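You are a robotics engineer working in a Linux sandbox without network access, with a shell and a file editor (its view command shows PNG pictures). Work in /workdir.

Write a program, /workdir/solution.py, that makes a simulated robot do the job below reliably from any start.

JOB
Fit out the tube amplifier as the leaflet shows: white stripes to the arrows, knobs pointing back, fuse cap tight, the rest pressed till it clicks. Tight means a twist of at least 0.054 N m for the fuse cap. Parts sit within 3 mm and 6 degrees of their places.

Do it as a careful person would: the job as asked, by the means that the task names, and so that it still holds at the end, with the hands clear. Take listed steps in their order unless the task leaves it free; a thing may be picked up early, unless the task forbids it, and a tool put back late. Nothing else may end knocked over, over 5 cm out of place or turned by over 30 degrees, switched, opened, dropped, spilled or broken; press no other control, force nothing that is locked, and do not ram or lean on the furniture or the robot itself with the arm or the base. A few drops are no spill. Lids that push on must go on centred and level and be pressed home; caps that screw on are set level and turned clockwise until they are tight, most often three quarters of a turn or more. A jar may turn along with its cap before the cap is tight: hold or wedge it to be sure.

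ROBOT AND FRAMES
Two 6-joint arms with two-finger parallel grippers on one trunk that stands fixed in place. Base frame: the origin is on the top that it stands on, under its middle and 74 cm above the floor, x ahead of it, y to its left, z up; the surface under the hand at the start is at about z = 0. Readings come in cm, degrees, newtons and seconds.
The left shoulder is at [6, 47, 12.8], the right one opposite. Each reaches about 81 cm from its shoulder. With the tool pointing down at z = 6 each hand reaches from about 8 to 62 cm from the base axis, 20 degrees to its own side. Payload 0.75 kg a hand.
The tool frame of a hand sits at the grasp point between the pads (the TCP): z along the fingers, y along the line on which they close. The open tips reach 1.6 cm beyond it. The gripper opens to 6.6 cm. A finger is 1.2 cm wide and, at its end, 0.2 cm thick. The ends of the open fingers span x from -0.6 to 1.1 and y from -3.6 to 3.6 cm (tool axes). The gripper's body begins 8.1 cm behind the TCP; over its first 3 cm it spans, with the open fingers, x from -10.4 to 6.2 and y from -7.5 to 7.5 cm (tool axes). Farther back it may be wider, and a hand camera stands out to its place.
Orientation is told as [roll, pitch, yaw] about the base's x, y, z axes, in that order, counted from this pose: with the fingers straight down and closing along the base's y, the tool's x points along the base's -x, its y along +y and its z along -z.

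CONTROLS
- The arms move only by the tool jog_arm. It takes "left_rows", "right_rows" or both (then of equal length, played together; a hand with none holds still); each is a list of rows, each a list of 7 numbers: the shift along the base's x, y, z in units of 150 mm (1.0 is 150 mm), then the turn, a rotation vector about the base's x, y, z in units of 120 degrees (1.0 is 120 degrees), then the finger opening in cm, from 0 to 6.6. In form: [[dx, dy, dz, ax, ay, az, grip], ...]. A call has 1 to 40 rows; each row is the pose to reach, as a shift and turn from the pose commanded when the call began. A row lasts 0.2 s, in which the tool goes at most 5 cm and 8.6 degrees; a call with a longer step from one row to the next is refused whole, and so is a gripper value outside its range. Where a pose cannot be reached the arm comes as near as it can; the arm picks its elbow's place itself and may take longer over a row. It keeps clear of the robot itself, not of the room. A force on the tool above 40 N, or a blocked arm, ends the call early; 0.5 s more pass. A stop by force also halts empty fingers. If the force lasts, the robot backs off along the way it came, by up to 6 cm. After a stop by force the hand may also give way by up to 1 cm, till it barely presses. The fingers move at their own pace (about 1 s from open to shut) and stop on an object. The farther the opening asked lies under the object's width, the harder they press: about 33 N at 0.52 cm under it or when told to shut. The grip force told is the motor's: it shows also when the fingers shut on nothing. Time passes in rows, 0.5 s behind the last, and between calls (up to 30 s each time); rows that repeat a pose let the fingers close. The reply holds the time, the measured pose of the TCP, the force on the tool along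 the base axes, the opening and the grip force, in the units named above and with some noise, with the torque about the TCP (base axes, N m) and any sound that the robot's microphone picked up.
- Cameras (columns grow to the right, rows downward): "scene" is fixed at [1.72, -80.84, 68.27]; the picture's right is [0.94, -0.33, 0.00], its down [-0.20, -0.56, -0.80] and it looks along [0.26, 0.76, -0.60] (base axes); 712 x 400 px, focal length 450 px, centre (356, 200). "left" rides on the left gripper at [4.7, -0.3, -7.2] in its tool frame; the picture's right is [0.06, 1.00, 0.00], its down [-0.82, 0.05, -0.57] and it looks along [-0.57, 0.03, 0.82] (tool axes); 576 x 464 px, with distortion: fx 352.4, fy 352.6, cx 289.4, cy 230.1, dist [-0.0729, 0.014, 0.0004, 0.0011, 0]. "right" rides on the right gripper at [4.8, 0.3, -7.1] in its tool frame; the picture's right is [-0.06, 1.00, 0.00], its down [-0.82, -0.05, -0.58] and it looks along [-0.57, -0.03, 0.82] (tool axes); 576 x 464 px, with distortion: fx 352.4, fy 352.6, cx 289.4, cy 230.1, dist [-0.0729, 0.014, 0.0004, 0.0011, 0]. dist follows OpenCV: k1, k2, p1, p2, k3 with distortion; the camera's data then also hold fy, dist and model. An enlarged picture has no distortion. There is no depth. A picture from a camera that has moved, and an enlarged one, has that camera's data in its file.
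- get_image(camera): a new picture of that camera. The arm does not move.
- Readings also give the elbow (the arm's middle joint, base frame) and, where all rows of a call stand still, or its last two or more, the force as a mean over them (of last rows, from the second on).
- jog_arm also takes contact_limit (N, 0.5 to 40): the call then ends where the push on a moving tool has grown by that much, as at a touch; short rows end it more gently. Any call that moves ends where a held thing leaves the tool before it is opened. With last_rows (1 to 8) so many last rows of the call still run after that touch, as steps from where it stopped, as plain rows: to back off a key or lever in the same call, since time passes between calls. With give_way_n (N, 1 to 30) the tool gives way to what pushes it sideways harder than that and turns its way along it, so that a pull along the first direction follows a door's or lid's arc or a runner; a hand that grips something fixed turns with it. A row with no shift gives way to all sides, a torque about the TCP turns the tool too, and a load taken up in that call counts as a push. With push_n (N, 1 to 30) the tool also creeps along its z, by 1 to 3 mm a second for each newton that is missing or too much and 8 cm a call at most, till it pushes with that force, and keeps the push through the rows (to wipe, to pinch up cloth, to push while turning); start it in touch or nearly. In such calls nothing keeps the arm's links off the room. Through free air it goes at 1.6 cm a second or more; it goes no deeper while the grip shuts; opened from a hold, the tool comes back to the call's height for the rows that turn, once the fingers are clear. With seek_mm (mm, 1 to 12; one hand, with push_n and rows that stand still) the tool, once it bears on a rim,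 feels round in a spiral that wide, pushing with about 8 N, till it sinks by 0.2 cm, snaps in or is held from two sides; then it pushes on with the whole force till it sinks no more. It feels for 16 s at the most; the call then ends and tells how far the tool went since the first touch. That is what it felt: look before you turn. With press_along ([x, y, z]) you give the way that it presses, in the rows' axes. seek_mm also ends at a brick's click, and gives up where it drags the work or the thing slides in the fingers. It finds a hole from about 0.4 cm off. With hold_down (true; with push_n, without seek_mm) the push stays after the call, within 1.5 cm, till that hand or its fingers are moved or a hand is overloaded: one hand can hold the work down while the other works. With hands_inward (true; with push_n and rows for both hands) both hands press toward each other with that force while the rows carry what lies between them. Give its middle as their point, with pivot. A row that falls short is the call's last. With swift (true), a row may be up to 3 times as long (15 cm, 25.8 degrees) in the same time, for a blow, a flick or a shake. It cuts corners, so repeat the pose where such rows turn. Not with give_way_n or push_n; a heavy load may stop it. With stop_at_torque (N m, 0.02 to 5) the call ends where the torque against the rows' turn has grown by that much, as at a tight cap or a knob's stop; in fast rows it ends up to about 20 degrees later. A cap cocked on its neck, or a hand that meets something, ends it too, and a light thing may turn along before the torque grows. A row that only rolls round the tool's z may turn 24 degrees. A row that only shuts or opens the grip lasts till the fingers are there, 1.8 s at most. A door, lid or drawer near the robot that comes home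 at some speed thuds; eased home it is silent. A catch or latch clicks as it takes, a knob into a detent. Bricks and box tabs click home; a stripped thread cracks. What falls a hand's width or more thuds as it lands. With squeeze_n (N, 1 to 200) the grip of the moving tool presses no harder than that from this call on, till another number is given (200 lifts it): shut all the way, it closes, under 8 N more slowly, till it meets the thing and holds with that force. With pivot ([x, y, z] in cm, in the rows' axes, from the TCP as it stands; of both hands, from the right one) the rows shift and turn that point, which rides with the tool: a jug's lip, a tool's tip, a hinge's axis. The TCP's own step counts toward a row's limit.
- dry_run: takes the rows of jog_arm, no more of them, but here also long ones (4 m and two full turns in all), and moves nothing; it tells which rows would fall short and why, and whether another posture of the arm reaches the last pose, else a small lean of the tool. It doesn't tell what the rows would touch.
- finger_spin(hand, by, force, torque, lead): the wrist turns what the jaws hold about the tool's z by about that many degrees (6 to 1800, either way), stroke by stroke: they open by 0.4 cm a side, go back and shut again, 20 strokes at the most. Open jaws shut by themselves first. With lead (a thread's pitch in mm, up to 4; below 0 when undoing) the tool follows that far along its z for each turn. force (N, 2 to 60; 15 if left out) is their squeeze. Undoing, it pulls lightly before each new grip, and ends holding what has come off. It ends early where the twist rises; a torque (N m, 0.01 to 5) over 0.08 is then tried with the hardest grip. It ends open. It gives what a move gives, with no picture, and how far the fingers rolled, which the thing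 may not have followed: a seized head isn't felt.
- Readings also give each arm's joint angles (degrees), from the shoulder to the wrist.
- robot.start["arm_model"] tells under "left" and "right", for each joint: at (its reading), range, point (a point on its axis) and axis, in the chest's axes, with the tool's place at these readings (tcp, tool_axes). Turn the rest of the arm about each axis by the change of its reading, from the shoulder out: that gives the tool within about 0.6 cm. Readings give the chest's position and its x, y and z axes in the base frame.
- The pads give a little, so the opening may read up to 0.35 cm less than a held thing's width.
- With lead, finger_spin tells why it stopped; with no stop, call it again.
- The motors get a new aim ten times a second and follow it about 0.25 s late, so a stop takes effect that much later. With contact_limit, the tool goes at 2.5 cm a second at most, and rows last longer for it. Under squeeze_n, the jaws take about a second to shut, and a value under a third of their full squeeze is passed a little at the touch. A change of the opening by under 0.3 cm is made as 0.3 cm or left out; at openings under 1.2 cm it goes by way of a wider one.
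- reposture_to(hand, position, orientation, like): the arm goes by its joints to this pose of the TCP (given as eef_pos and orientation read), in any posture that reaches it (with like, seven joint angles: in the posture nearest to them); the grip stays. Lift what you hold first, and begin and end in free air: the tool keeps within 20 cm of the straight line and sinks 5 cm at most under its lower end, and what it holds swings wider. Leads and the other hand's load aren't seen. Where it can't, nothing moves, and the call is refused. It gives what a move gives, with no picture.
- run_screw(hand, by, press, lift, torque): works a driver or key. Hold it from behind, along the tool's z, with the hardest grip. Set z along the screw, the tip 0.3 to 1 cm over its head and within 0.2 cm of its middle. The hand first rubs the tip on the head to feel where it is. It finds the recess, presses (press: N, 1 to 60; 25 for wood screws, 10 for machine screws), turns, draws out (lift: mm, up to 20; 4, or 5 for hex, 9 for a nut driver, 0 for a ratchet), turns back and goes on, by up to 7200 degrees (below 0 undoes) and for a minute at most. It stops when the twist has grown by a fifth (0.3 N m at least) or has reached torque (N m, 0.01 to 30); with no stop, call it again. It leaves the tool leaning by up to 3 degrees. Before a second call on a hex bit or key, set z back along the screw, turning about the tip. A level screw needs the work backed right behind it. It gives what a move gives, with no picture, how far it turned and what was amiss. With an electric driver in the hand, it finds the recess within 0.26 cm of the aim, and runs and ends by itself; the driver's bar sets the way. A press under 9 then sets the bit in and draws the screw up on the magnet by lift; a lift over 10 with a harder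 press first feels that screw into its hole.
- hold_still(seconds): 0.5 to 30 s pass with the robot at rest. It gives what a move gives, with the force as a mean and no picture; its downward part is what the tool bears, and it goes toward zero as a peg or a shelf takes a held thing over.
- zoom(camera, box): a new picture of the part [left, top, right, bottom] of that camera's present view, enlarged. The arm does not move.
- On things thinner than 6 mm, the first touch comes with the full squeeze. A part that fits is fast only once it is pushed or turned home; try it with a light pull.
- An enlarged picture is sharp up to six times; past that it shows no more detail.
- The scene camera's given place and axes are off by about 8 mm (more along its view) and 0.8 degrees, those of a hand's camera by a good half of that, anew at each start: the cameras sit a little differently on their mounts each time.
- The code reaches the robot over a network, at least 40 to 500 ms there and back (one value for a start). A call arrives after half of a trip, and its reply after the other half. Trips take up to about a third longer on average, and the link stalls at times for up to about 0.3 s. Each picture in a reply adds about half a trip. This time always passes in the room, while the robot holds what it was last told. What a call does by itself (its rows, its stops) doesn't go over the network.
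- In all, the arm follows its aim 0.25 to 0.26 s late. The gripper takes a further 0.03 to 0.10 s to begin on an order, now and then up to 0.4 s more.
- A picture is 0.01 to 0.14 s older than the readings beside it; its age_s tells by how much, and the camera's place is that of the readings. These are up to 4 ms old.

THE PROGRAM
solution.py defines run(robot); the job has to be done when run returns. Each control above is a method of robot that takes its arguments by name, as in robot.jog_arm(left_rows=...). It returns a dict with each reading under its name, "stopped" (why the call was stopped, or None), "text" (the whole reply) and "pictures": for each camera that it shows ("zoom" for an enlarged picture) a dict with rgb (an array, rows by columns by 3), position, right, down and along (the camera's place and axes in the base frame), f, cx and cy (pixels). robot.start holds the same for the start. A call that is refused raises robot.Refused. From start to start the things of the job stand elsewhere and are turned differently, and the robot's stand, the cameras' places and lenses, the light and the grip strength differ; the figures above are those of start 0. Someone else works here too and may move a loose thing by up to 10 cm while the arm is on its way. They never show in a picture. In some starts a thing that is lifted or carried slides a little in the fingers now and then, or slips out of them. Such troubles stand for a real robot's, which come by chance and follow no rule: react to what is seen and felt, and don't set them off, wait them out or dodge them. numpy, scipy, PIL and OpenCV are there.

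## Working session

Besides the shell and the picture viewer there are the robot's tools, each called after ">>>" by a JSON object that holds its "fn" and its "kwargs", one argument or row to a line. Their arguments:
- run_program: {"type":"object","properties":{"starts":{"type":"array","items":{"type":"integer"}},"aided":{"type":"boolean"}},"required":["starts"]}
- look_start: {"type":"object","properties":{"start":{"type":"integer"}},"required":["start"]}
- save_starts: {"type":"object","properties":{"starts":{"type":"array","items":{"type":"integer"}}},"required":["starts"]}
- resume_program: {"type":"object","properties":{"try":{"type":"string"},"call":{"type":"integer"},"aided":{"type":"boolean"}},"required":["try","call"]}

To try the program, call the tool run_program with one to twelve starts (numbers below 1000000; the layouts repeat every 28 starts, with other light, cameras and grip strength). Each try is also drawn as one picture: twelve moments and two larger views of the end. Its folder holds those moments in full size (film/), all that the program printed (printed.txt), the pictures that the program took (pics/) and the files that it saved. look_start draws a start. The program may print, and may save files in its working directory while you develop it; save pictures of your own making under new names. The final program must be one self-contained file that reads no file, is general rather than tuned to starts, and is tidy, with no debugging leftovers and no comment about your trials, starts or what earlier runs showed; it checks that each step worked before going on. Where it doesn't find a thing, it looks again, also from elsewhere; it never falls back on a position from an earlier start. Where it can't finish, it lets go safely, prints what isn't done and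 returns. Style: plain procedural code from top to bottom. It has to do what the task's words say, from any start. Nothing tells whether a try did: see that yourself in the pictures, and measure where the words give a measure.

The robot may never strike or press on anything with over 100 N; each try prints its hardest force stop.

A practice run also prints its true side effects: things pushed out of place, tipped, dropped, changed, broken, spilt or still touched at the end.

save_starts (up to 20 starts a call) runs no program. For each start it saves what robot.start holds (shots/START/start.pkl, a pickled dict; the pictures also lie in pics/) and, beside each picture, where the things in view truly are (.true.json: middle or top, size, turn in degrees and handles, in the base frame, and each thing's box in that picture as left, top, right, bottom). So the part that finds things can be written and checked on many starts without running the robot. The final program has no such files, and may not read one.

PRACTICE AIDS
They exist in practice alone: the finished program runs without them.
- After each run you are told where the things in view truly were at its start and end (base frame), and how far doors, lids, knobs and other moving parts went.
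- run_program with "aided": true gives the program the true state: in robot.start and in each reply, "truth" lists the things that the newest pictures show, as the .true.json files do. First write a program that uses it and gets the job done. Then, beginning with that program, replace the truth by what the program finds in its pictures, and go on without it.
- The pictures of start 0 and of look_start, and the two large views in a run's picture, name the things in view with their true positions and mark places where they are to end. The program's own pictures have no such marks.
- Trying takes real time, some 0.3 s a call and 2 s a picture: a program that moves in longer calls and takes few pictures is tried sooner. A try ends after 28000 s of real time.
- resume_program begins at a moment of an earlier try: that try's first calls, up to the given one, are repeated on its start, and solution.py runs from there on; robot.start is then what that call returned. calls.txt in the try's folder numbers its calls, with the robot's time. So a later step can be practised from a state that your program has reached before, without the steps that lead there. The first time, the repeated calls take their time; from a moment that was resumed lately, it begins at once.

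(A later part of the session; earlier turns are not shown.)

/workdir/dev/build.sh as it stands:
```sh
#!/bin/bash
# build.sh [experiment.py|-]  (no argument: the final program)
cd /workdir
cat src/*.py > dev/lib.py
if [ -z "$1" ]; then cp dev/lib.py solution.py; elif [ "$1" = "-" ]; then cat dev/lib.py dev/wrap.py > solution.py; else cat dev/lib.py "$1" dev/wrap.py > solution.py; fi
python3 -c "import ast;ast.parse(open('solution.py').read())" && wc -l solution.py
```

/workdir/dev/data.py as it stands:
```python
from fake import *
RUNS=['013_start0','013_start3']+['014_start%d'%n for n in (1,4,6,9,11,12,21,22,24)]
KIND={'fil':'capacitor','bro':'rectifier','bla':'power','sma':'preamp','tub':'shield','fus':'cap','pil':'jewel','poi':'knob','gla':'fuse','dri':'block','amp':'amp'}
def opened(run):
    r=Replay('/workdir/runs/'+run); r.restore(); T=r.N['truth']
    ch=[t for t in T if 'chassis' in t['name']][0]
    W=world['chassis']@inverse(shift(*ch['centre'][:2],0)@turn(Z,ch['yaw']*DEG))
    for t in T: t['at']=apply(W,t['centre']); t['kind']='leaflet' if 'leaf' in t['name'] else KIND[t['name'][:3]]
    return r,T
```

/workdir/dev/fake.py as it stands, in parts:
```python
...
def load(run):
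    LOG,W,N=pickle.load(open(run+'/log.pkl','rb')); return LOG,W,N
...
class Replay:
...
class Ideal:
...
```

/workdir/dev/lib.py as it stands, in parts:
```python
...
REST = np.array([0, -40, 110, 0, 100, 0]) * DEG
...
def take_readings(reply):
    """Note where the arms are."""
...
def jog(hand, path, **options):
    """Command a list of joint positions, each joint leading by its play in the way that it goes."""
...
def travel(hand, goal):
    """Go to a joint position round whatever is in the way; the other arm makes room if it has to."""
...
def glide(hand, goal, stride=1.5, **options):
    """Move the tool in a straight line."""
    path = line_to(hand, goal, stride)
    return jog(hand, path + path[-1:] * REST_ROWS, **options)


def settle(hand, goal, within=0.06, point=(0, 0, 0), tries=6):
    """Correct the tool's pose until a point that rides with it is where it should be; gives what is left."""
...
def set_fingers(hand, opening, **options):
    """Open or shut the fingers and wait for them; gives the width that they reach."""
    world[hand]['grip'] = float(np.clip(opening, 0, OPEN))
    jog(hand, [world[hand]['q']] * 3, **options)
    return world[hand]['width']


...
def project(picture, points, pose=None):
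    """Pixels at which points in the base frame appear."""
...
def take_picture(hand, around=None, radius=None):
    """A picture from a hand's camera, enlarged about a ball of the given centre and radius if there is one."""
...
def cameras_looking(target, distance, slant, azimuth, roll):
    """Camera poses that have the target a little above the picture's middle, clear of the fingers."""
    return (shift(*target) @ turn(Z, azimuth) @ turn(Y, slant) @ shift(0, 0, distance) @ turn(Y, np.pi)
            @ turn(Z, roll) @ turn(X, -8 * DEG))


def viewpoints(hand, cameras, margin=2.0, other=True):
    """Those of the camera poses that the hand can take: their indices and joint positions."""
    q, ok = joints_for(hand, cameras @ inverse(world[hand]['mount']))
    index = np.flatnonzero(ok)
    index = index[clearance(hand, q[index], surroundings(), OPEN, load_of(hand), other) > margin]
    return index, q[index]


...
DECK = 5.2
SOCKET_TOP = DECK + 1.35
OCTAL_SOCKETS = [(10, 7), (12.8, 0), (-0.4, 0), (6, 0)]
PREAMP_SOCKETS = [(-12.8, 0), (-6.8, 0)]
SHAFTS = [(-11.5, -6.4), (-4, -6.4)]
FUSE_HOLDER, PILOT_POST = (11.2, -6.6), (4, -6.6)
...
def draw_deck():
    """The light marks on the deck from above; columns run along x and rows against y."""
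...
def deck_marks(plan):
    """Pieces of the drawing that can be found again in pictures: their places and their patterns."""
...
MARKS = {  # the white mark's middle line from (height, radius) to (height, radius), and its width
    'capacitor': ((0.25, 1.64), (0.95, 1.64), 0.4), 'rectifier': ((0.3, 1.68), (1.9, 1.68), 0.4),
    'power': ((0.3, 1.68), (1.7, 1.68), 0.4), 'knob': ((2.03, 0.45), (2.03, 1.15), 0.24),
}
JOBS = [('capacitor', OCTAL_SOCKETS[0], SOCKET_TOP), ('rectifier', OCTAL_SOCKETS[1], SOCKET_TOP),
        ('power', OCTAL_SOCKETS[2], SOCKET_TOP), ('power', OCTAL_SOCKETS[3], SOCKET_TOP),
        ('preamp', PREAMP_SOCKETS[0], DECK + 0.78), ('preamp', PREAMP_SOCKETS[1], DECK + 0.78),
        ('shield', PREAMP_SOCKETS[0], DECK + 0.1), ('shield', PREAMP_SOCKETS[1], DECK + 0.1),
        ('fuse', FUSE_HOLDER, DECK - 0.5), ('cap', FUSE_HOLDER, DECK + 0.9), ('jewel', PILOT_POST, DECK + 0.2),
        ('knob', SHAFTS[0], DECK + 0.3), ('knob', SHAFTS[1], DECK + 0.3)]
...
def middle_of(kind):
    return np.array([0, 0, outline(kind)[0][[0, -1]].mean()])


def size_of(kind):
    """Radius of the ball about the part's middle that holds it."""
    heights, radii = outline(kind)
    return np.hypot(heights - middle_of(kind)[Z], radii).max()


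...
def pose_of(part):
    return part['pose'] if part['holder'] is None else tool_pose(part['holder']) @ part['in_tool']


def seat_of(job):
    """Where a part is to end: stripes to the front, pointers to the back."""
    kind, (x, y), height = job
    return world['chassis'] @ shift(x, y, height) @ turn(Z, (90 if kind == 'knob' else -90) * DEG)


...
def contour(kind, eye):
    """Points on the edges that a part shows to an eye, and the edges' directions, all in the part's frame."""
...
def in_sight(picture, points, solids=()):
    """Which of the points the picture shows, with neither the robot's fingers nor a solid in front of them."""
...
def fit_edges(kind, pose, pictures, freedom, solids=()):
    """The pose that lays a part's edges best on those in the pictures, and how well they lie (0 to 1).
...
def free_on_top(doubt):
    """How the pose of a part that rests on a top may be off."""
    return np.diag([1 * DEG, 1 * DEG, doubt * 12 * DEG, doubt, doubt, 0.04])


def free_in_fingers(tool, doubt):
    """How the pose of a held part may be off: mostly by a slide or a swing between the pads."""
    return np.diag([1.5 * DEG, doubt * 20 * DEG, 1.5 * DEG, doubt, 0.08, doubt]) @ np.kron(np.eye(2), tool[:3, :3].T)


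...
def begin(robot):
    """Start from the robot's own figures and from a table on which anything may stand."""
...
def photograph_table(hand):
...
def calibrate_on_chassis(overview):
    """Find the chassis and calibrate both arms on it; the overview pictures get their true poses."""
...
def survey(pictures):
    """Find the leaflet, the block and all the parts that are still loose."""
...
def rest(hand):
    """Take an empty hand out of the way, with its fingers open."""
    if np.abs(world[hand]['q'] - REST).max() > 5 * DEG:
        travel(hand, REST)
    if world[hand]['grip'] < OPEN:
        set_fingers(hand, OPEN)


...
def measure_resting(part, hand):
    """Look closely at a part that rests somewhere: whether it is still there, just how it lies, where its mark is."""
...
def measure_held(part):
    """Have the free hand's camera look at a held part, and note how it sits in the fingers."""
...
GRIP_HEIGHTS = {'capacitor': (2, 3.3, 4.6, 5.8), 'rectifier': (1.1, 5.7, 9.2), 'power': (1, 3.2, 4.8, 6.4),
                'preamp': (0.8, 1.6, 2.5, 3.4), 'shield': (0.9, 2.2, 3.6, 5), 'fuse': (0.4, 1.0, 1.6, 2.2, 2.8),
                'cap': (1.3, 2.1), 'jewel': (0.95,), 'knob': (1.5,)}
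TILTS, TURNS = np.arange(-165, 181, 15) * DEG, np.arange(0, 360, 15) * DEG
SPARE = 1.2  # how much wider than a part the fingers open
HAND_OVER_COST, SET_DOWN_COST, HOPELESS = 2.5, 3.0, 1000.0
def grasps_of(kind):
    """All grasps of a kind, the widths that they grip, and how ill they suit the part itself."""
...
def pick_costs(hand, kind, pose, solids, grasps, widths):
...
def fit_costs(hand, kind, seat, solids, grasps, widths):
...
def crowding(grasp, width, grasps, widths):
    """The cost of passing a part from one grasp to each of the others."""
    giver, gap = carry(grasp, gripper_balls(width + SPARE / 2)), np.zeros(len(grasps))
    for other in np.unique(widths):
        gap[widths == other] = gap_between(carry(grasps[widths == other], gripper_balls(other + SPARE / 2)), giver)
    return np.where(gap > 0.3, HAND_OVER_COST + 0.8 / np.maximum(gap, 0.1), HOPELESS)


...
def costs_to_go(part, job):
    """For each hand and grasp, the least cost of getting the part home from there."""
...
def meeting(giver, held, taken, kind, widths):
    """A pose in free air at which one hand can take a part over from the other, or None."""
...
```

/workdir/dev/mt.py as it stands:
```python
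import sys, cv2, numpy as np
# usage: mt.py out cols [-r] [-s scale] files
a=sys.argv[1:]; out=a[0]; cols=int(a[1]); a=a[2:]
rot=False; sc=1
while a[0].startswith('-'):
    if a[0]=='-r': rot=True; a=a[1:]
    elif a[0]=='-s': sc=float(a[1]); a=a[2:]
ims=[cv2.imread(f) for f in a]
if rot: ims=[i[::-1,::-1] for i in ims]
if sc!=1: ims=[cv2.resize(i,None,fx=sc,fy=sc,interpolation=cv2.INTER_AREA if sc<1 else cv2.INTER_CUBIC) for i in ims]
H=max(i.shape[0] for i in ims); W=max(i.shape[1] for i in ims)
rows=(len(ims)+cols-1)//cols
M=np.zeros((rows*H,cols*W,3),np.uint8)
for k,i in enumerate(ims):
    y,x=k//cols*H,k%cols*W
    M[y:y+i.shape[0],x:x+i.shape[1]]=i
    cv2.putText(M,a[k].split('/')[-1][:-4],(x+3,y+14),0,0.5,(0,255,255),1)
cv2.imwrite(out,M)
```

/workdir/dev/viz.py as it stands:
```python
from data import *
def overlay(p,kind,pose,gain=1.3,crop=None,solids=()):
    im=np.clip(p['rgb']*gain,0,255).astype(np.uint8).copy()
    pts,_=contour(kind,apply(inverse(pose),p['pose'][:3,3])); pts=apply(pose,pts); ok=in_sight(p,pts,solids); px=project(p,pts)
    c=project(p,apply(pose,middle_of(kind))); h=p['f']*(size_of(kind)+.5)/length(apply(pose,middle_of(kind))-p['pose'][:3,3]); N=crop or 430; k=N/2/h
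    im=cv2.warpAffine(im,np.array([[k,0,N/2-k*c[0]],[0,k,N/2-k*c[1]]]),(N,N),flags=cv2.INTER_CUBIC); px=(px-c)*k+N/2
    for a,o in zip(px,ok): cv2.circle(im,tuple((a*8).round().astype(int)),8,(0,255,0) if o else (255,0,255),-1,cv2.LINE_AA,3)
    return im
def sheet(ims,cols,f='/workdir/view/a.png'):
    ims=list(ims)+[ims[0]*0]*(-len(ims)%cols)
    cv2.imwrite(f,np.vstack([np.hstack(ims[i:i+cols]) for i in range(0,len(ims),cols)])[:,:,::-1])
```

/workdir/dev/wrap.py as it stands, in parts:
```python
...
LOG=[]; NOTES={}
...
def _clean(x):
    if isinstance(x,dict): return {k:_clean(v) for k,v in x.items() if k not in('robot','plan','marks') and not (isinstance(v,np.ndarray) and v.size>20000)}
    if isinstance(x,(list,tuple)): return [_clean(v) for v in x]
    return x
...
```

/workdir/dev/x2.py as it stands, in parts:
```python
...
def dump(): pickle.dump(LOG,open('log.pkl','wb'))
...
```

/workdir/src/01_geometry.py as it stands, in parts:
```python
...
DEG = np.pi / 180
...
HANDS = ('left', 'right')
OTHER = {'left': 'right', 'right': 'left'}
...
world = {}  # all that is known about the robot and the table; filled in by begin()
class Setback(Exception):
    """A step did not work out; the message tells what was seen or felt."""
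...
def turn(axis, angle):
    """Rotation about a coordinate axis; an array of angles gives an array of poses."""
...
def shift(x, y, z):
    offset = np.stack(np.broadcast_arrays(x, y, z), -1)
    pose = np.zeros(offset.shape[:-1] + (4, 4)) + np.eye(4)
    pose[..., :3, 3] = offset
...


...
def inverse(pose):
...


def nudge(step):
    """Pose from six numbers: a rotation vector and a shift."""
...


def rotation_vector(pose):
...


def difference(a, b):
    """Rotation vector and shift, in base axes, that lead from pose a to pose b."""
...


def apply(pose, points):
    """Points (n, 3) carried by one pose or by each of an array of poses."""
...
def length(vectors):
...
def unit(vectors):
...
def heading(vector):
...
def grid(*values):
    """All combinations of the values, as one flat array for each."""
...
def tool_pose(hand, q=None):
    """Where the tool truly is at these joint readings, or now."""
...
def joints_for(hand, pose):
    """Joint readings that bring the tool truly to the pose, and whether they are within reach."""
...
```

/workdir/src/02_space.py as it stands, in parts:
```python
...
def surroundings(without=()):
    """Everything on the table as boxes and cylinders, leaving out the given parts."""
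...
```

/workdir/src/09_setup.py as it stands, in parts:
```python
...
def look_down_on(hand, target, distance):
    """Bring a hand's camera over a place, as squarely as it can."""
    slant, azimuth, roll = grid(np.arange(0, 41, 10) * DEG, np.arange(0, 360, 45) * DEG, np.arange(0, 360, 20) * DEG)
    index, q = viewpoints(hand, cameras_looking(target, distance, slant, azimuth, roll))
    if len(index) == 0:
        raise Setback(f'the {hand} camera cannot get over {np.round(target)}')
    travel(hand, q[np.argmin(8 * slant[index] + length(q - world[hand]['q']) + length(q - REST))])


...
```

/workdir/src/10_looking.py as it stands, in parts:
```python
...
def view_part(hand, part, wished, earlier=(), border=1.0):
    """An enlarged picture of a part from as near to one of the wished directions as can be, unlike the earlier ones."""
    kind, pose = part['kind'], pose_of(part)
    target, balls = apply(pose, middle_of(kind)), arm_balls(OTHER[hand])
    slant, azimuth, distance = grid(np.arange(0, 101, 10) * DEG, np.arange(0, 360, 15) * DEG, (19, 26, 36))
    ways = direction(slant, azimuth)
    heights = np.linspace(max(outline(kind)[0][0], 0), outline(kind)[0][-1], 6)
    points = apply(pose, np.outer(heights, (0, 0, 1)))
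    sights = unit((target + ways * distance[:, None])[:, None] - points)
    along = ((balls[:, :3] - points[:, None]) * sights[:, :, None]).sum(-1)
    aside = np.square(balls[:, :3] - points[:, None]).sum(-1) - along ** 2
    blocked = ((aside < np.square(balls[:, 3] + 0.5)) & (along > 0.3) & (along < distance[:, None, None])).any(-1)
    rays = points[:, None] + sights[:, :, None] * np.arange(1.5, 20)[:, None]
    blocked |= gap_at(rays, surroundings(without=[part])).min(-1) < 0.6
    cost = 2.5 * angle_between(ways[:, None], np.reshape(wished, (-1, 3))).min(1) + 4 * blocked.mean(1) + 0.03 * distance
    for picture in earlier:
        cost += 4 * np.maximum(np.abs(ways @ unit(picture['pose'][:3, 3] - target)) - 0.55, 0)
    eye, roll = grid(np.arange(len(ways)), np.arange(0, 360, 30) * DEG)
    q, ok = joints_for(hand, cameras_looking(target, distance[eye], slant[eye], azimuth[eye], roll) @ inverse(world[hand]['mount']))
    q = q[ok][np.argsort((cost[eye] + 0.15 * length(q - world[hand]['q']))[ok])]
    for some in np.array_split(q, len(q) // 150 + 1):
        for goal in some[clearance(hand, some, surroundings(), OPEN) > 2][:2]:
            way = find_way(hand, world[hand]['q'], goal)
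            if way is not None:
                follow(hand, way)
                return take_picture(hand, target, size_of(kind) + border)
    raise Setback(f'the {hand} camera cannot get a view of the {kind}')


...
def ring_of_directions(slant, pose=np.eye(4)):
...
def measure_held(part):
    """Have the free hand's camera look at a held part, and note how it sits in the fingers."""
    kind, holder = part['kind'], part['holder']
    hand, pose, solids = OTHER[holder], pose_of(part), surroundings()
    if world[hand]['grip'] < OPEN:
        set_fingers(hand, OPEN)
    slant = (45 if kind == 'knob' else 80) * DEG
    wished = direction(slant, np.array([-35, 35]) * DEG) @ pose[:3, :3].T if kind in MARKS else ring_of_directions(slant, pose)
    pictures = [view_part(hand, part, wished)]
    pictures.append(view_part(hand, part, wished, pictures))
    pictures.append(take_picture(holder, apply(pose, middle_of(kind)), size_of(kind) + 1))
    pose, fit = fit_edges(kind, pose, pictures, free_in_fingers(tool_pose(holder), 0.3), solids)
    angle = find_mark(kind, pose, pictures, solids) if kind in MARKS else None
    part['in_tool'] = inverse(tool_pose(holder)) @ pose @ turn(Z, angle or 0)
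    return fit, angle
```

```bash
cd /workdir && cat > src/12_handling.py <<'E'
# ---------------------------------------------------------------- handling

BACK_OFF = 5.0
PADS = np.array([0, 0, 1.0])  # where the fingers bear on a part, in the tool frame


def centred(in_tool):
    """A part's pose in the tool frame once the pads have squared it up between them."""
    axis, spot = in_tool[:3, Z], apply(in_tool, (0, 0, apply(inverse(in_tool), PADS)[Z]))
    square = nudge(np.r_[np.cross(axis, unit(axis * (1, 0, 1))), 0, 0, 0])
    return shift(spot[X], 0, spot[Z]) @ square @ shift(*-spot) @ in_tool


def reach_for(hand, pose):
    q, ok = joints_for(hand, pose)
    if not ok:
        raise Setback(f'the {hand} arm does not reach there')
    travel(hand, q)


def ease_to(hand, goal, stride=0.8):
    """Go a short way in a straight line and settle there; meeting anything is a setback."""
    reply = glide(hand, goal, stride)
    if reply['stopped'] or settle(hand, goal, within=0.08, tries=3) > 0.4:
        raise Setback(f'the {hand} hand met something on its way')


def close_on(hand, part, grasp, width):
    """Go up to a part, make sure of its pose with the hand's own camera, and shut the fingers on it."""
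    kind, pose = part['kind'], pose_of(part)
    set_fingers(hand, width + SPARE)
    reach_for(hand, pose @ grasp @ shift(0, 0, -BACK_OFF))
    picture = take_picture(hand, apply(pose, middle_of(kind)), size_of(kind) + 1)
    freedom = free_on_top(0.1) if part['holder'] is None else free_in_fingers(tool_pose(part['holder']), 0.05)
    seen, fit = fit_edges(kind, pose, [picture], freedom, surroundings(without=[part]))
    print('  relook', kind, round(fit, 2), difference(pose, seen)[3:].round(2))
    if fit < 0.4:
        raise Setback(f'the {kind} is not where it was')
    ease_to(hand, seen @ grasp @ shift(0, 0, -2.5))
    ease_to(hand, seen @ grasp)
    held = set_fingers(hand, 0)
    print('  width', held, width)
    if not -0.6 < held - width < 0.4:
        set_fingers(hand, width + SPARE)
        glide(hand, seen @ grasp @ shift(0, 0, -BACK_OFF))
        raise Setback(f'the fingers shut to {held:.1f} cm, which is not the {kind}')
    part.update(holder=hand, in_tool=centred(inverse(tool_pose(hand)) @ seen))


def let_go(hand, back=BACK_OFF):
    """Open the fingers a little and draw them back along themselves."""
    set_fingers(hand, world[hand]['width'] + SPARE)
    glide(hand, tool_pose(hand) @ shift(0, 0, -back), stride=1.0)


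def pick_up(part, to_go):
    kind, solids = part['kind'], surroundings(without=[part])
    grasps, widths, misfit = grasps_of(kind)
    costs = np.array([pick_costs(hand, kind, part['pose'], solids, grasps, widths) + misfit + to_go[hand] for hand in HANDS])
    side, best = np.unravel_index(costs.argmin(), costs.shape)
    if costs[side, best] >= HOPELESS:
        raise Setback(f'there is no way to take the {kind}')
    hand = HANDS[side]
    print('  pick', hand, describe(kind, best), costs[side, best].round(1))
    rest(OTHER[hand])
    close_on(hand, part, grasps[best], widths[best])
    glide(hand, shift(0, 0, 4) @ tool_pose(hand), stride=0.8)


def describe(kind, i):
    return [round(a[i], 1) for a in grid(GRIP_HEIGHTS[kind], TILTS / DEG, TURNS / DEG)]


def best_seat(part, job):
    """The cost of fitting a held part as it is held, and its seat, turned to suit the arm where that is free."""
    kind, hand = part['kind'], part['holder']
    turns = turn(Z, np.zeros(1) if kind in MARKS else TURNS)
    widths = np.full(len(turns), world[hand]['width'])
    costs = fit_costs(hand, kind, seat_of(job), surroundings(), turns @ inverse(part['in_tool']), widths)
    return costs.min(), seat_of(job) @ turns[costs.argmin()]


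def taking_costs(part, to_go):
    """The cost of getting a held part home through the other hand, for each grasp of that hand."""
    grasps, widths, misfit = grasps_of(part['kind'])
    hand = part['holder']
    return crowding(inverse(part['in_tool']), world[hand]['width'], grasps, widths) + misfit + to_go[OTHER[hand]]


def hand_over(part, to_go):
    kind, giver = part['kind'], part['holder']
    taker, (grasps, widths, _) = OTHER[giver], grasps_of(kind)
    for measured in (False, True):
        costs = taking_costs(part, to_go)
        for best in np.argsort(costs)[:12]:
            place = meeting(giver, inverse(part['in_tool']), grasps[best], kind, (world[giver]['width'], widths[best]))
            if place is not None and costs[best] < HOPELESS:
                break
        else:
            raise Setback(f'there is no way to hand the {kind} over')
        rest(taker)
        reach_for(giver, place @ inverse(part['in_tool']))
        if not measured:
            before = pose_of(part)
            print('  held', measure_held(part), difference(before, pose_of(part)) / [DEG, DEG, DEG, 1, 1, 1])
    print('  pass', taker, describe(kind, best), costs[best].round(1), place[:3, 3])
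    close_on(taker, part, grasps[best], widths[best])
    let_go(giver, 6)
    rest(giver)


E
cat >> dev/wrap.py <<'E'
BASE=[0]
def checkpoint(name):
    W=_clean({k:v for k,v in world.items() if k not in('passes','grasps')}); n=len(LOG)-1+BASE[0]
    pickle.dump((n,W),open(f'cp_{name}.pkl','wb')); print(f'checkpoint {name} call {n}')
def restore(robot,path):
    n,W=pickle.load(open('/workdir/runs/'+path,'rb')); BASE[0]=n
    world.clear(); world.update(W); world.update(robot=robot,marks=deck_marks(draw_deck()),passes={},grasps={})
    for h in HANDS: world[h]['lens']['rgb']=np.zeros((464,576,3),np.uint8)
    take_readings(robot.start)
TRUE={'capacitor':'filter','rectifier':'brown','power':'black','preamp':'small','shield':'tube shield','cap':'fuse cap','jewel':'pilot','knob':'pointer','fuse':'glass fuse'}
def truth_of(part):
    """true middle (calibrated frame) minus believed, tilt, yaw - from the last reply with truth"""
    ch=None; hit=None
    for e in LOG[::-1]:
        if not isinstance(e[2],dict): continue
        for t in e[2].get('truth') or []:
            if 'chassis' in t['name'] and ch is None: ch=t
        if hit is None:
            c=[t for t in e[2].get('truth') or [] if t['name'].startswith(TRUE[part['kind']])]
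            if c: hit=c
        if ch and hit: break
    if not(ch and hit): return None
    W=world['chassis']@inverse(shift(*ch['centre'][:2],0)@turn(Z,ch['yaw']*DEG)); mid=apply(pose_of(part),middle_of(part['kind']))
    t=min(hit,key=lambda t:length(apply(W,t['centre'])-mid))
    return (apply(W,t['centre'])-mid).round(2),t['tilt'],t['yaw']
E
cat > dev/e5.py <<'E'
def experiment(robot):
    begin(robot)
    for h in HANDS: travel(h,REST)
    ov=photograph_table('left')+photograph_table('right')
    pics=calibrate_on_chassis(ov)
    survey(ov)
    print([p['kind'] for p in world['parts']])
    checkpoint('surveyed')
    job=JOBS[0]; part=[p for p in world['parts'] if p['kind']==job[0]][0]
    h='left' if part['pose'][Y,3]>0 else 'right'
    print('rest fit',measure_resting(part,h),truth_of(part))
    to_go=costs_to_go(part,job)
    pick_up(part,to_go)
    checkpoint('picked')
    for _ in range(2):
        cost,seat=best_seat(part,job); print('direct',cost,'other',taking_costs(part,to_go).min())
        if cost<taking_costs(part,to_go).min(): break
        hand_over(part,to_go)
    hand=part['holder']
    reach_for(hand,shift(0,0,3)@seat@inverse(part['in_tool']))
    before=pose_of(part)
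    print('held',measure_held(part),difference(before,pose_of(part))/[DEG,DEG,DEG,1,1,1],truth_of(part))
    checkpoint('hover')
E
dev/build.sh dev/e5.py
```

```text
1782 solution.py
```

>>> {"fn": "run_program", "kwargs": {
  "starts": [0],
  "aided": true
}}

```text
start 0: the program ran to its end; ended at 42 s after 21 calls; force stops 0; side effects: none; picture: runs/015_start0/film.png
truly, at the start (base frame, cm): amplifier chassis middle [26.2, -7.9, 5.9], turned -90.0 degrees; filter capacitor middle [3.2, 14.8, 1.8], turned 171.0 degrees; brown-based rectifier tube middle [29.6, 37.3, 2.1], turned -75.0 degrees; black-based power tube middle [44.5, 12.7, 1.6], turned 1.0 degrees; black-based power tube middle [43.8, -3.6, 1.6], turned -173.0 degrees; small preamp tube middle [23.8, 42.3, 1.0], turned 7.0 degrees; small preamp tube middle [42.8, 29.4, 1.0], turned 47.0 degrees; tube shield middle [27.4, -33.0, 1.4], turned 84.0 degrees; tube shield middle [37.3, -44.6, 1.4], turned -74.0 degrees; fuse cap middle [18.7, -37.1, 1.4], turned 50.0 degrees; pilot lamp jewel middle [4.3, -12.3, 0.9], turned 55.0 degrees; pointer knob middle [41.9, -19.4, 1.0], turned 128.0 degrees; pointer knob middle [17.4, -30.4, 1.0], turned -108.0 degrees; drilled tube block middle [29.0, 24.5, 1.0], turned -90.0 degrees; amplifier leaflet middle [59.9, -2.6, 13.3], turned -89.0 degrees
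truly, at the end (base frame, cm): amplifier chassis middle [26.2, -7.9, 5.9], turned -90.0 degrees; filter capacitor middle [3.2, 14.8, 1.8], turned 171.0 degrees; brown-based rectifier tube middle [29.6, 37.3, 2.1], turned -75.0 degrees; small preamp tube middle [23.8, 42.3, 1.0], turned 7.0 degrees; tube shield middle [27.4, -33.0, 1.4], turned 84.0 degrees; tube shield middle [37.3, -44.6, 1.4], turned -74.0 degrees; fuse cap middle [18.7, -37.1, 1.4], turned 50.0 degrees; pilot lamp jewel middle [4.3, -12.3, 0.9], turned 55.0 degrees; pointer knob middle [41.9, -19.4, 1.0], turned 128.0 degrees; pointer knob middle [17.4, -30.4, 1.0], turned -108.0 degrees; drilled tube block middle [29.0, 24.5, 1.0], turned -90.0 degrees
Traceback (most recent call last):
  File "solution.py", line 1754, in run
    try: _main(Proxy(robot))
         ~~~~~^^^^^^^^^^^^^^
  File "solution.py", line 1704, in experiment
    ov=photograph_table('left')+photograph_table('right')
       ~~~~~~~~~~~~~~~~^^^^^^^^
  File "solution.py", line 1257, in photograph_table
    look_down_on(hand, (x, side * y, 0), 37)
    ~~~~~~~~~~~~^^^^^^^^^^^^^^^^^^^^^^^^^^^^
  File "solution.py", line 1249, in look_down_on
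    raise Setback(f'the {hand} camera cannot get over {np.round(target)}')
<run_path>.Setback: the left camera cannot get over [16. 32.  0.]

calls 22 cpu 1
```

```bash
cd /workdir && cat > dev/t30.py <<'E'
from fake import *
begin(Ideal(0))
for h in HANDS: travel(h,REST)
for t in [(16,32),(18,30),(14,30),(20,32),(12,28),(16,28)]:
    for d in (30,34,37,42):
        slant, azimuth, roll = grid(np.arange(0, 41, 10) * DEG, np.arange(0, 360, 45) * DEG, np.arange(0, 360, 20) * DEG)
        i,q=viewpoints('left',cameras_looking((*t,0),d,slant,azimuth,roll)); print(t,d,len(i),(slant[i].min()/DEG).round() if len(i) else '',end=' | ')
    print()
E
cd dev && OMP_NUM_THREADS=1 python3 t30.py
```

```text
(16, 32) 30 19 10.0 | (16, 32) 34 5 20.0 | (16, 32) 37 0  | (16, 32) 42 0  | 
(18, 30) 30 26 10.0 | (18, 30) 34 16 10.0 | (18, 30) 37 3 20.0 | (18, 30) 42 0  | 
(14, 30) 30 12 10.0 | (14, 30) 34 5 20.0 | (14, 30) 37 1 20.0 | (14, 30) 42 0  | 
(20, 32) 30 43 0.0 | (20, 32) 34 20 0.0 | (20, 32) 37 6 10.0 | (20, 32) 42 0  | 
(12, 28) 30 9 20.0 | (12, 28) 34 6 20.0 | (12, 28) 37 0  | (12, 28) 42 0  | 
(16, 28) 30 21 10.0 | (16, 28) 34 13 10.0 | (16, 28) 37 4 20.0 | (16, 28) 42 0  | 
```

```bash
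cd /workdir && python3 - <<'E'
p='src/09_setup.py'; s=open(p).read()
s=s.replace("""    slant, azimuth, roll = grid(np.arange(0, 41, 10) * DEG, np.arange(0, 360, 45) * DEG, np.arange(0, 360, 20) * DEG)
    index, q = viewpoints(hand, cameras_looking(target, distance, slant, azimuth, roll))""","""    slant, azimuth, roll, nearer = grid(np.arange(0, 41, 10) * DEG, np.arange(0, 360, 45) * DEG, np.arange(0, 360, 20) * DEG, (0, 7))
    index, q = viewpoints(hand, cameras_looking(target, distance - nearer, slant, azimuth, roll))""")
s=s.replace("np.argmin(8 * slant[index] + length(q","np.argmin(8 * slant[index] + 0.5 * nearer[index] + length(q")
open(p,'w').write(s)
E
dev/build.sh dev/e5.py
```

```text
1782 solution.py
```

>>> {"fn": "run_program", "kwargs": {
  "starts": [0],
  "aided": true
}}

```text
start 0: the program ran to its end; ended at 356 s after 144 calls; force stops 0; side effects: amp can is still touched; picture: runs/016_start0/film.png
truly, at the start (base frame, cm): amplifier chassis middle [26.2, -7.9, 5.9], turned -90.0 degrees; filter capacitor middle [3.2, 14.8, 1.8], turned 171.0 degrees; brown-based rectifier tube middle [29.6, 37.3, 2.1], turned -75.0 degrees; black-based power tube middle [44.5, 12.7, 1.6], turned 1.0 degrees; black-based power tube middle [43.8, -3.6, 1.6], turned -173.0 degrees; small preamp tube middle [23.8, 42.3, 1.0], turned 7.0 degrees; small preamp tube middle [42.8, 29.4, 1.0], turned 47.0 degrees; tube shield middle [27.4, -33.0, 1.4], turned 84.0 degrees; tube shield middle [37.3, -44.6, 1.4], turned -74.0 degrees; fuse cap middle [18.7, -37.1, 1.4], turned 50.0 degrees; pilot lamp jewel middle [4.3, -12.3, 0.9], turned 55.0 degrees; pointer knob middle [41.9, -19.4, 1.0], turned 128.0 degrees; pointer knob middle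 [17.4, -30.4, 1.0], turned -108.0 degrees; drilled tube block middle [29.0, 24.5, 1.0], turned -90.0 degrees; amplifier leaflet middle [59.9, -2.6, 13.3], turned -89.0 degrees
truly, at the end (base frame, cm): amplifier chassis middle [26.2, -7.9, 5.9], turned -90.0 degrees; filter capacitor middle [33.0, -18.2, 12.2], turned -93.0 degrees; brown-based rectifier tube middle [29.6, 37.3, 2.1], turned -75.0 degrees; black-based power tube middle [44.5, 12.7, 1.6], turned 1.0 degrees; black-based power tube middle [43.8, -3.6, 1.6], turned -173.0 degrees; small preamp tube middle [23.8, 42.3, 1.0], turned 7.0 degrees; tube shield middle [27.4, -33.0, 1.4], turned 84.0 degrees; tube shield middle [37.3, -44.6, 1.4], turned -74.0 degrees; fuse cap middle [18.7, -37.1, 1.4], turned 50.0 degrees; pilot lamp jewel middle [4.3, -12.3, 0.9], turned 55.0 degrees; pointer knob middle [41.9, -19.4, 1.0], turned 128.0 degrees; pointer knob middle [17.4, -30.4, 1.0], turned -108.0 degrees; amplifier leaflet middle [59.9, -2.6, 13.3], turned -89.0 degrees; drilled tube block middle [29.0, 24.5, 1.0], turned -90.0 degrees
calibrated on 25 pictures to 0.32 px
['capacitor', 'rectifier', 'power', 'power', 'shield', 'shield', 'preamp', 'preamp', 'jewel', 'knob', 'knob', 'cap', 'fuse']
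checkpoint surveyed call 86
rest fit 0.8509809 (array([-0.07,  0.15,  0.09]), 90, 171.0)
  pick left [np.float64(4.6), np.float64(90.0), np.float64(90.0)] 4.1
  relook capacitor 0.85 [ 0.   -0.01  0.02]
  width 3.35 3.46
checkpoint picked call 106
direct 1003.6754366548535 other 3.286122433210619
  held (np.float32(0.8567157), np.float64(0.037956767091123084)) [-1.   -2.09  2.95  0.27  0.05  0.09]
  pass right [np.float64(5.8), np.float64(0.0), np.float64(180.0)] 3.3 [27.61 -5.58 15.48]
  relook capacitor 0.85 [ 0.14 -0.13 -0.02]
  width 3.34 3.46
direct 0.16432594414457682 other 5.643556093714665
held (np.float32(0.86465186), np.float64(-0.027648433092565927)) [ 0.18  0.2  -1.55  0.24 -0.03 -0.15] (array([-0.34, -0.06,  0.02]), 1, -93.0)
checkpoint hover call 144
calls 145 cpu 41
```

```bash
cd /workdir && cat >> dev/viz.py <<'E'
def deck_overlay(p,im=None):
    im=np.clip(p['rgb']*1.3,0,255).astype(np.uint8).copy() if im is None else im
    a=np.arange(0,360,10)*DEG
    rings=[(x,y,SOCKET_TOP,1.64) for x,y in OCTAL_SOCKETS]+[(x,y,DECK+.78,1.23) for x,y in PREAMP_SOCKETS]+[(*FUSE_HOLDER,DECK+2.04,.63),(*PILOT_POST,DECK+1,.5)]+[(*s,DECK+1.535,.3) for s in SHAFTS]
    for x,y,z,r in rings:
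        P=apply(world['chassis'],np.c_[x+r*np.cos(a),y+r*np.sin(a),z+0*a])
        if apply(inverse(p['pose']),P)[:,2].min()<1: continue
        for q in project(p,P):
            if abs(q).max()<3000: cv2.circle(im,tuple((q*8).round().astype(int)),8,(255,255,0),-1,cv2.LINE_AA,3)
    return im
def full_overlay(p,kind,pose):
    im=deck_overlay(p)
    pts,_=contour(kind,apply(inverse(pose),p['pose'][:3,3])); pts=apply(pose,pts); ok=in_sight(p,pts)
    for a,o in zip(project(p,pts),ok): cv2.circle(im,tuple((a*8).round().astype(int)),8,(0,255,0) if o else (255,0,255),-1,cv2.LINE_AA,3)
    return cv2.resize(im,(576,464))
E
cat > dev/t31.py <<'E'
from viz import *
r=Replay('/workdir/runs/016_start0'); r.restore(); I=list(r.F)[-3:]; part=[p for p in world['parts'] if p['holder']][0]
P=[r.picture(i) for i in I]; pose=pose_of(part)
for p in P: print(p['hand'],p['rgb'].shape,p['pose'][:3,3],p['pose'][:3,2],p['q']/DEG)
for h in HANDS: print(world[h]['offset']/DEG,difference(world[h]['told_mount'],world[h]['mount'])/[DEG,DEG,DEG,1,1,1],world[h]['fingers'][:3,3])
print(part['in_tool'])
sheet([full_overlay(p,part['kind'],pose) for p in P],3)
E
rm -f view/a.png; cd dev && OMP_NUM_THREADS=1 python3 t31.py
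```

```text
left (461, 576, 3) [16.27 -8.69 16.02] [ 0.87 -0.5  -0.03] [-85.3   38.06  63.39  53.05  53.76 -73.53]
left (461, 576, 3) [16.46 -8.7  15.53] [ 0.87 -0.5  -0.03] [-85.13  38.6   63.34  53.14  53.73 -73.35]
right (461, 576, 3) [ 28.15 -17.76  22.88] [ 0.56 -0.05 -0.82] [48.11  9.05 91.93 -2.74 80.14 45.88]
[ 0.13 -0.5   0.35  0.55  1.53 -1.43] [ 0.14  0.09 -0.03 -0.09 -0.17 -1.05] [0.2  0.07 0.  ]
[-0.29 -0.17 -0.13  2.36  0.37  2.06] [ 0.33 -0.08  0.12 -0.08 -0.02  0.29] [ 0.1  -0.15  0.  ]
[[ 1.    0.03 -0.   -0.23]
 [ 0.03 -1.   -0.    0.02]
 [-0.    0.   -1.    6.65]
 [ 0.    0.    0.    1.  ]]
```

View /workdir/view/a.png

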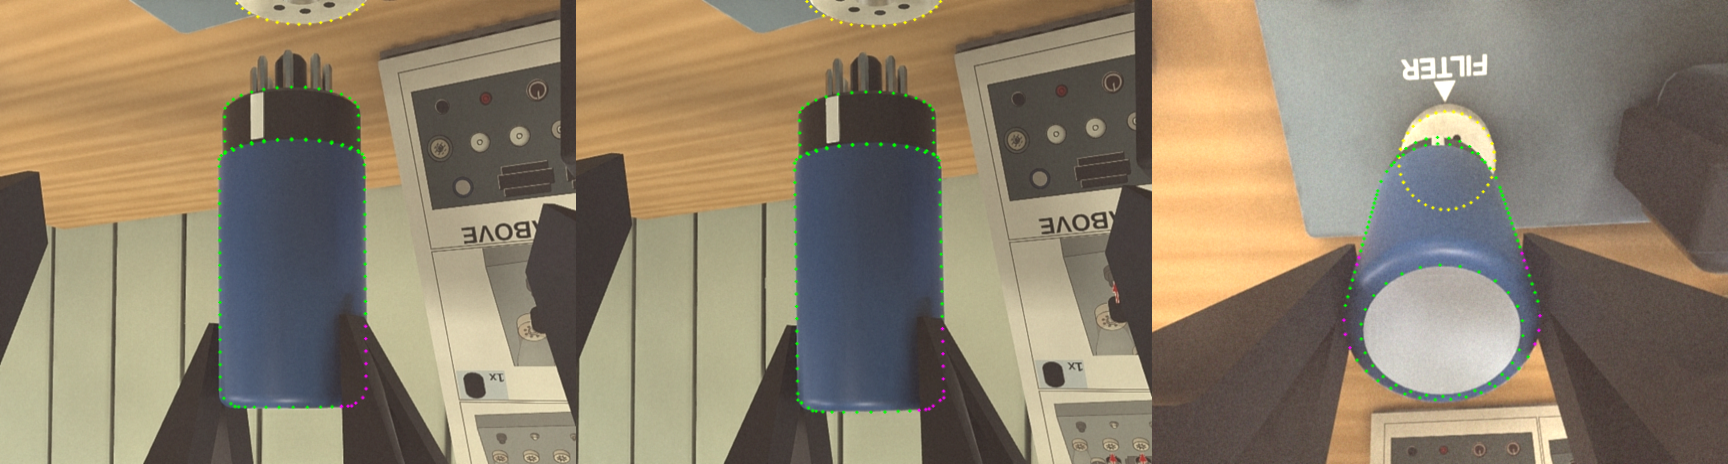

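```bash
cd /workdir && cat >> dev/t31.py <<'E'
print('chassis',world['chassis'][:3,3],heading(world['chassis'][:3,0])/DEG)
print('believed in chassis',apply(inverse(world['chassis'])@pose,middle_of('capacitor')))
for e in r.LOG[-4:]:
    for t in e[2].get('truth') or []:
        if t['name'][:3] in('amp','fil'): print(e[0],t['name'],t['centre'],t['yaw'],t['tilt'],t['size'])
for p in P: 
    q,f=fit_edges('capacitor',pose,[p],free_in_fingers(tool_pose('right'),.3)); print(f,difference(pose,q)/[DEG,DEG,DEG,1,1,1])
E
cd dev && OMP_NUM_THREADS=1 python3 t31.py | tail -12
```

```text
jog_arm amplifier chassis [26.2, -7.9, 5.9] -90.0 0 [32.0, 20.0, 11.8]
jog_arm filter capacitor [33.0, -18.2, 12.2] -93.0 1 [3.5, 3.5, 8.3]
jog_arm amplifier leaflet [59.9, -2.6, 13.3] -89.0 0 [42.0, 19.3, 26.5]
zoom amplifier chassis [26.2, -7.9, 5.9] -90.0 0 [32.0, 20.0, 11.8]
zoom filter capacitor [33.0, -18.2, 12.2] -93.0 1 [3.5, 3.5, 8.3]
zoom amplifier leaflet [59.9, -2.6, 13.3] -89.0 0 [42.0, 19.3, 26.5]
zoom amplifier chassis [26.2, -7.9, 5.9] -90.0 0 [32.0, 20.0, 11.8]
zoom filter capacitor [33.0, -18.2, 12.2] -93.0 1 [3.5, 3.5, 8.3]
zoom amplifier leaflet [59.9, -2.6, 13.3] -89.0 0 [42.0, 19.3, 26.5]
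0.903089 [-0.63 -1.43  0.27  0.   -0.01  0.05]
0.9004424 [-0.81 -1.8   0.21  0.06 -0.01  0.01]
0.8388428 [-0.06  0.18  0.59  0.02 -0.01 -0.05]
```

```bash
cd /workdir/dev && OMP_NUM_THREADS=1 python3 t31.py | grep -E "^chassis|believed"; grep -A12 -i '"filter' ../start0/pics/000_scene.true.json 2>/dev/null | head -5; ls ../shots/0 ../shots/0/pics
```

```text
chassis [25.71 -7.78  0.  ] -89.98956823784589
believed in chassis [10.24  7.14 12.18]
../shots/0:
pics
start.pkl

../shots/0/pics:
000_left.json
000_left.png
000_left.true.json
000_right.json
000_right.png
000_right.true.json
000_scene.json
000_scene.png
000_scene.true.json
```

```bash
cd /workdir && python3 - <<'E'
p='src/10_looking.py'; s=open(p).read()
s=s.replace("cost += 4 * np.maximum(np.abs(ways @","cost += 10 * np.maximum(np.abs(ways @")
s=s.replace("""    pictures.append(view_part(hand, part, wished, pictures))
    pictures.append(take_picture(holder""","""    pictures.append(view_part(hand, part, ring_of_directions(slant, pose), pictures))
    pictures.append(take_picture(holder""")
open(p,'w').write(s)
E
cat >> dev/wrap.py <<'E'
def state(part,seat,tag=''):
    h=part['holder']; p=inverse(seat)@pose_of(part); r=LOG[-1][2]
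    print(f'{tag} pos {p[:3,3]} rot {(rotation_vector(p)/DEG).round(1)} F {world[h]["force"]@seat[:3,:3]} w {world[h]["width"]}')
E
cat > dev/e6.py <<'E'
def experiment(robot):
    restore(robot,'016_start0/cp_hover.pkl')
    part=[p for p in world['parts'] if p['holder']][0]; job=JOBS[0]; hand=part['holder']; seat=seat_of(job)
    goal=lambda h: shift(0,0,h)@seat@inverse(part['in_tool'])
    tip=apply(part['in_tool'],(0,0,-1))
    state(part,seat,'start')
    glide(hand,goal(1.6),0.5); print(settle(hand,goal(1.6),0.04,tip)); state(part,seat,'1.6')
    pics=[take_picture('left',apply(seat,(0,0,1)),2.5)]
    for h in (1.3,1.0,0.7,0.4,0.1):
        glide(hand,goal(h),0.2); state(part,seat,h)
    pics.append(take_picture('left',apply(seat,(0,0,1)),2.5)); print(truth_of(part))
    for f in (8,15,25,30):
        jog(hand,[world[hand]['q']]*10,push_n=f,press_along=[0,0,-1]); state(part,seat,f'push {f}')
    pics.append(take_picture('left',apply(seat,(0,0,1)),2.5)); print(truth_of(part))
    let_go(hand)
    pics.append(take_picture('left',apply(seat,(0,0,1)),2.5))
    print([t for t in LOG[-1][2]['truth'] if 'filter' in t['name']])
E
dev/build.sh dev/e6.py
```

```text
1779 solution.py
```

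>>> {"fn": "resume_program", "kwargs": {
  "try": "016_start0",
  "call": 144,
  "aided": true
}}

```text
start 0: the program ran to its end; ended at 393 s after 22 calls; force stops 0; side effects: none; picture: runs/017_start0/film.png
truly, at the start (base frame, cm): amplifier chassis middle [26.2, -7.9, 5.9], turned -90.0 degrees; filter capacitor middle [3.2, 14.8, 1.8], turned 171.0 degrees; brown-based rectifier tube middle [29.6, 37.3, 2.1], turned -75.0 degrees; black-based power tube middle [44.5, 12.7, 1.6], turned 1.0 degrees; black-based power tube middle [43.8, -3.6, 1.6], turned -173.0 degrees; small preamp tube middle [23.8, 42.3, 1.0], turned 7.0 degrees; small preamp tube middle [42.8, 29.4, 1.0], turned 47.0 degrees; tube shield middle [27.4, -33.0, 1.4], turned 84.0 degrees; tube shield middle [37.3, -44.6, 1.4], turned -74.0 degrees; fuse cap middle [18.7, -37.1, 1.4], turned 50.0 degrees; pilot lamp jewel middle [4.3, -12.3, 0.9], turned 55.0 degrees; pointer knob middle [41.9, -19.4, 1.0], turned 128.0 degrees; pointer knob middle [17.4, -30.4, 1.0], turned -108.0 degrees; drilled tube block middle [29.0, 24.5, 1.0], turned -90.0 degrees; amplifier leaflet middle [59.9, -2.6, 13.3], turned -89.0 degrees
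truly, at the end (base frame, cm): amplifier chassis middle [26.2, -7.9, 5.9], turned -90.0 degrees; filter capacitor middle [33.4, -18.0, 9.8], turned -91.0 degrees; brown-based rectifier tube middle [29.6, 37.3, 2.1], turned -75.0 degrees; black-based power tube middle [44.5, 12.7, 1.6], turned 1.0 degrees; black-based power tube middle [43.8, -3.6, 1.6], turned -173.0 degrees; small preamp tube middle [23.8, 42.3, 1.0], turned 7.0 degrees; small preamp tube middle [42.8, 29.4, 1.0], turned 47.0 degrees; tube shield middle [27.4, -33.0, 1.4], turned 84.0 degrees; tube shield middle [37.3, -44.6, 1.4], turned -74.0 degrees; fuse cap middle [18.7, -37.1, 1.4], turned 50.0 degrees; pilot lamp jewel middle [4.3, -12.3, 0.9], turned 55.0 degrees; pointer knob middle [41.9, -19.4, 1.0], turned 128.0 degrees; pointer knob middle [17.4, -30.4, 1.0], turned -108.0 degrees; amplifier leaflet middle [59.9, -2.6, 13.3], turned -89.0 degrees; drilled tube block middle [29.0, 24.5, 1.0], turned -90.0 degrees
start pos [-0.12  0.25  2.77] rot [ 0.7 -0.8 -1.7] F [ 1.2  0.5 -0.1] w 3.34
0.1943158033502557
1.6 pos [-0.17 -0.08  1.6 ] rot [-0.1  0.4 -0. ] F [-0.2  0.2  0.3] w 3.34
1.3 pos [-0.04 -0.08  1.42] rot [-0.3  0.1 -0.1] F [-0.6  0.   0.4] w 3.34
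1.0 pos [-0.07 -0.05  1.07] rot [-0.2  0.4  0.1] F [-0.7 -1.3  4.4] w 3.34
0.7 pos [-0.08 -0.04  0.9 ] rot [-0.1  0.2  0.1] F [0.4 1.3 6.2] w 3.34
0.4 pos [-0.07 -0.06  0.66] rot [-0.2 -0.  -0.2] F [ 0.6  1.5 10. ] w 3.34
0.1 pos [-0.14 -0.05  0.54] rot [-0.5  0.4 -0.2] F [ 0.5  1.5 15.5] w 3.34
(array([-0.42, -0.13,  0.06]), 0, -92.0)
push 8 pos [-0.13 -0.05  0.54] rot [-0.5  0.4 -0.2] F [ 0.3  1.1 10.5] w 3.34
push 15 pos [-0.16 -0.05  0.53] rot [-0.5  0.5 -0.2] F [ 0.1  1.5 17.2] w 3.34
push 25 pos [-0.78 -0.25  0.32] rot [-1.3  1.8 -0.3] F [-0.5  3.7 25.9] w 3.35
push 30 pos [-1.22 -0.19  0.15] rot [-1.7  2.5 -0.6] F [ 0.6  5.3 32.5] w 3.35
(array([-0.9 , -0.11,  0.26]), 8, -91.0)
[{'name': 'filter capacitor', 'centre': [33.4, -18.0, 9.8], 'size': [3.5, 3.5, 8.3], 'yaw': -91.0, 'tilt': 8, 'foot_top_z': [5.4, 14.2]}]
calls 23 cpu 0
```

```bash
cd /workdir && ls runs/017_start0/pics | grep png | tail -5; rm -f view/a.png; python3 dev/mt.py view/a.png 4 -r -s 0.8 $(ls runs/017_start0/pics/*zoom*.png | tail -4)
```

```text
178_zoom.png
187_zoom.png
193_zoom.png
199_zoom.png
202_zoom.png
```

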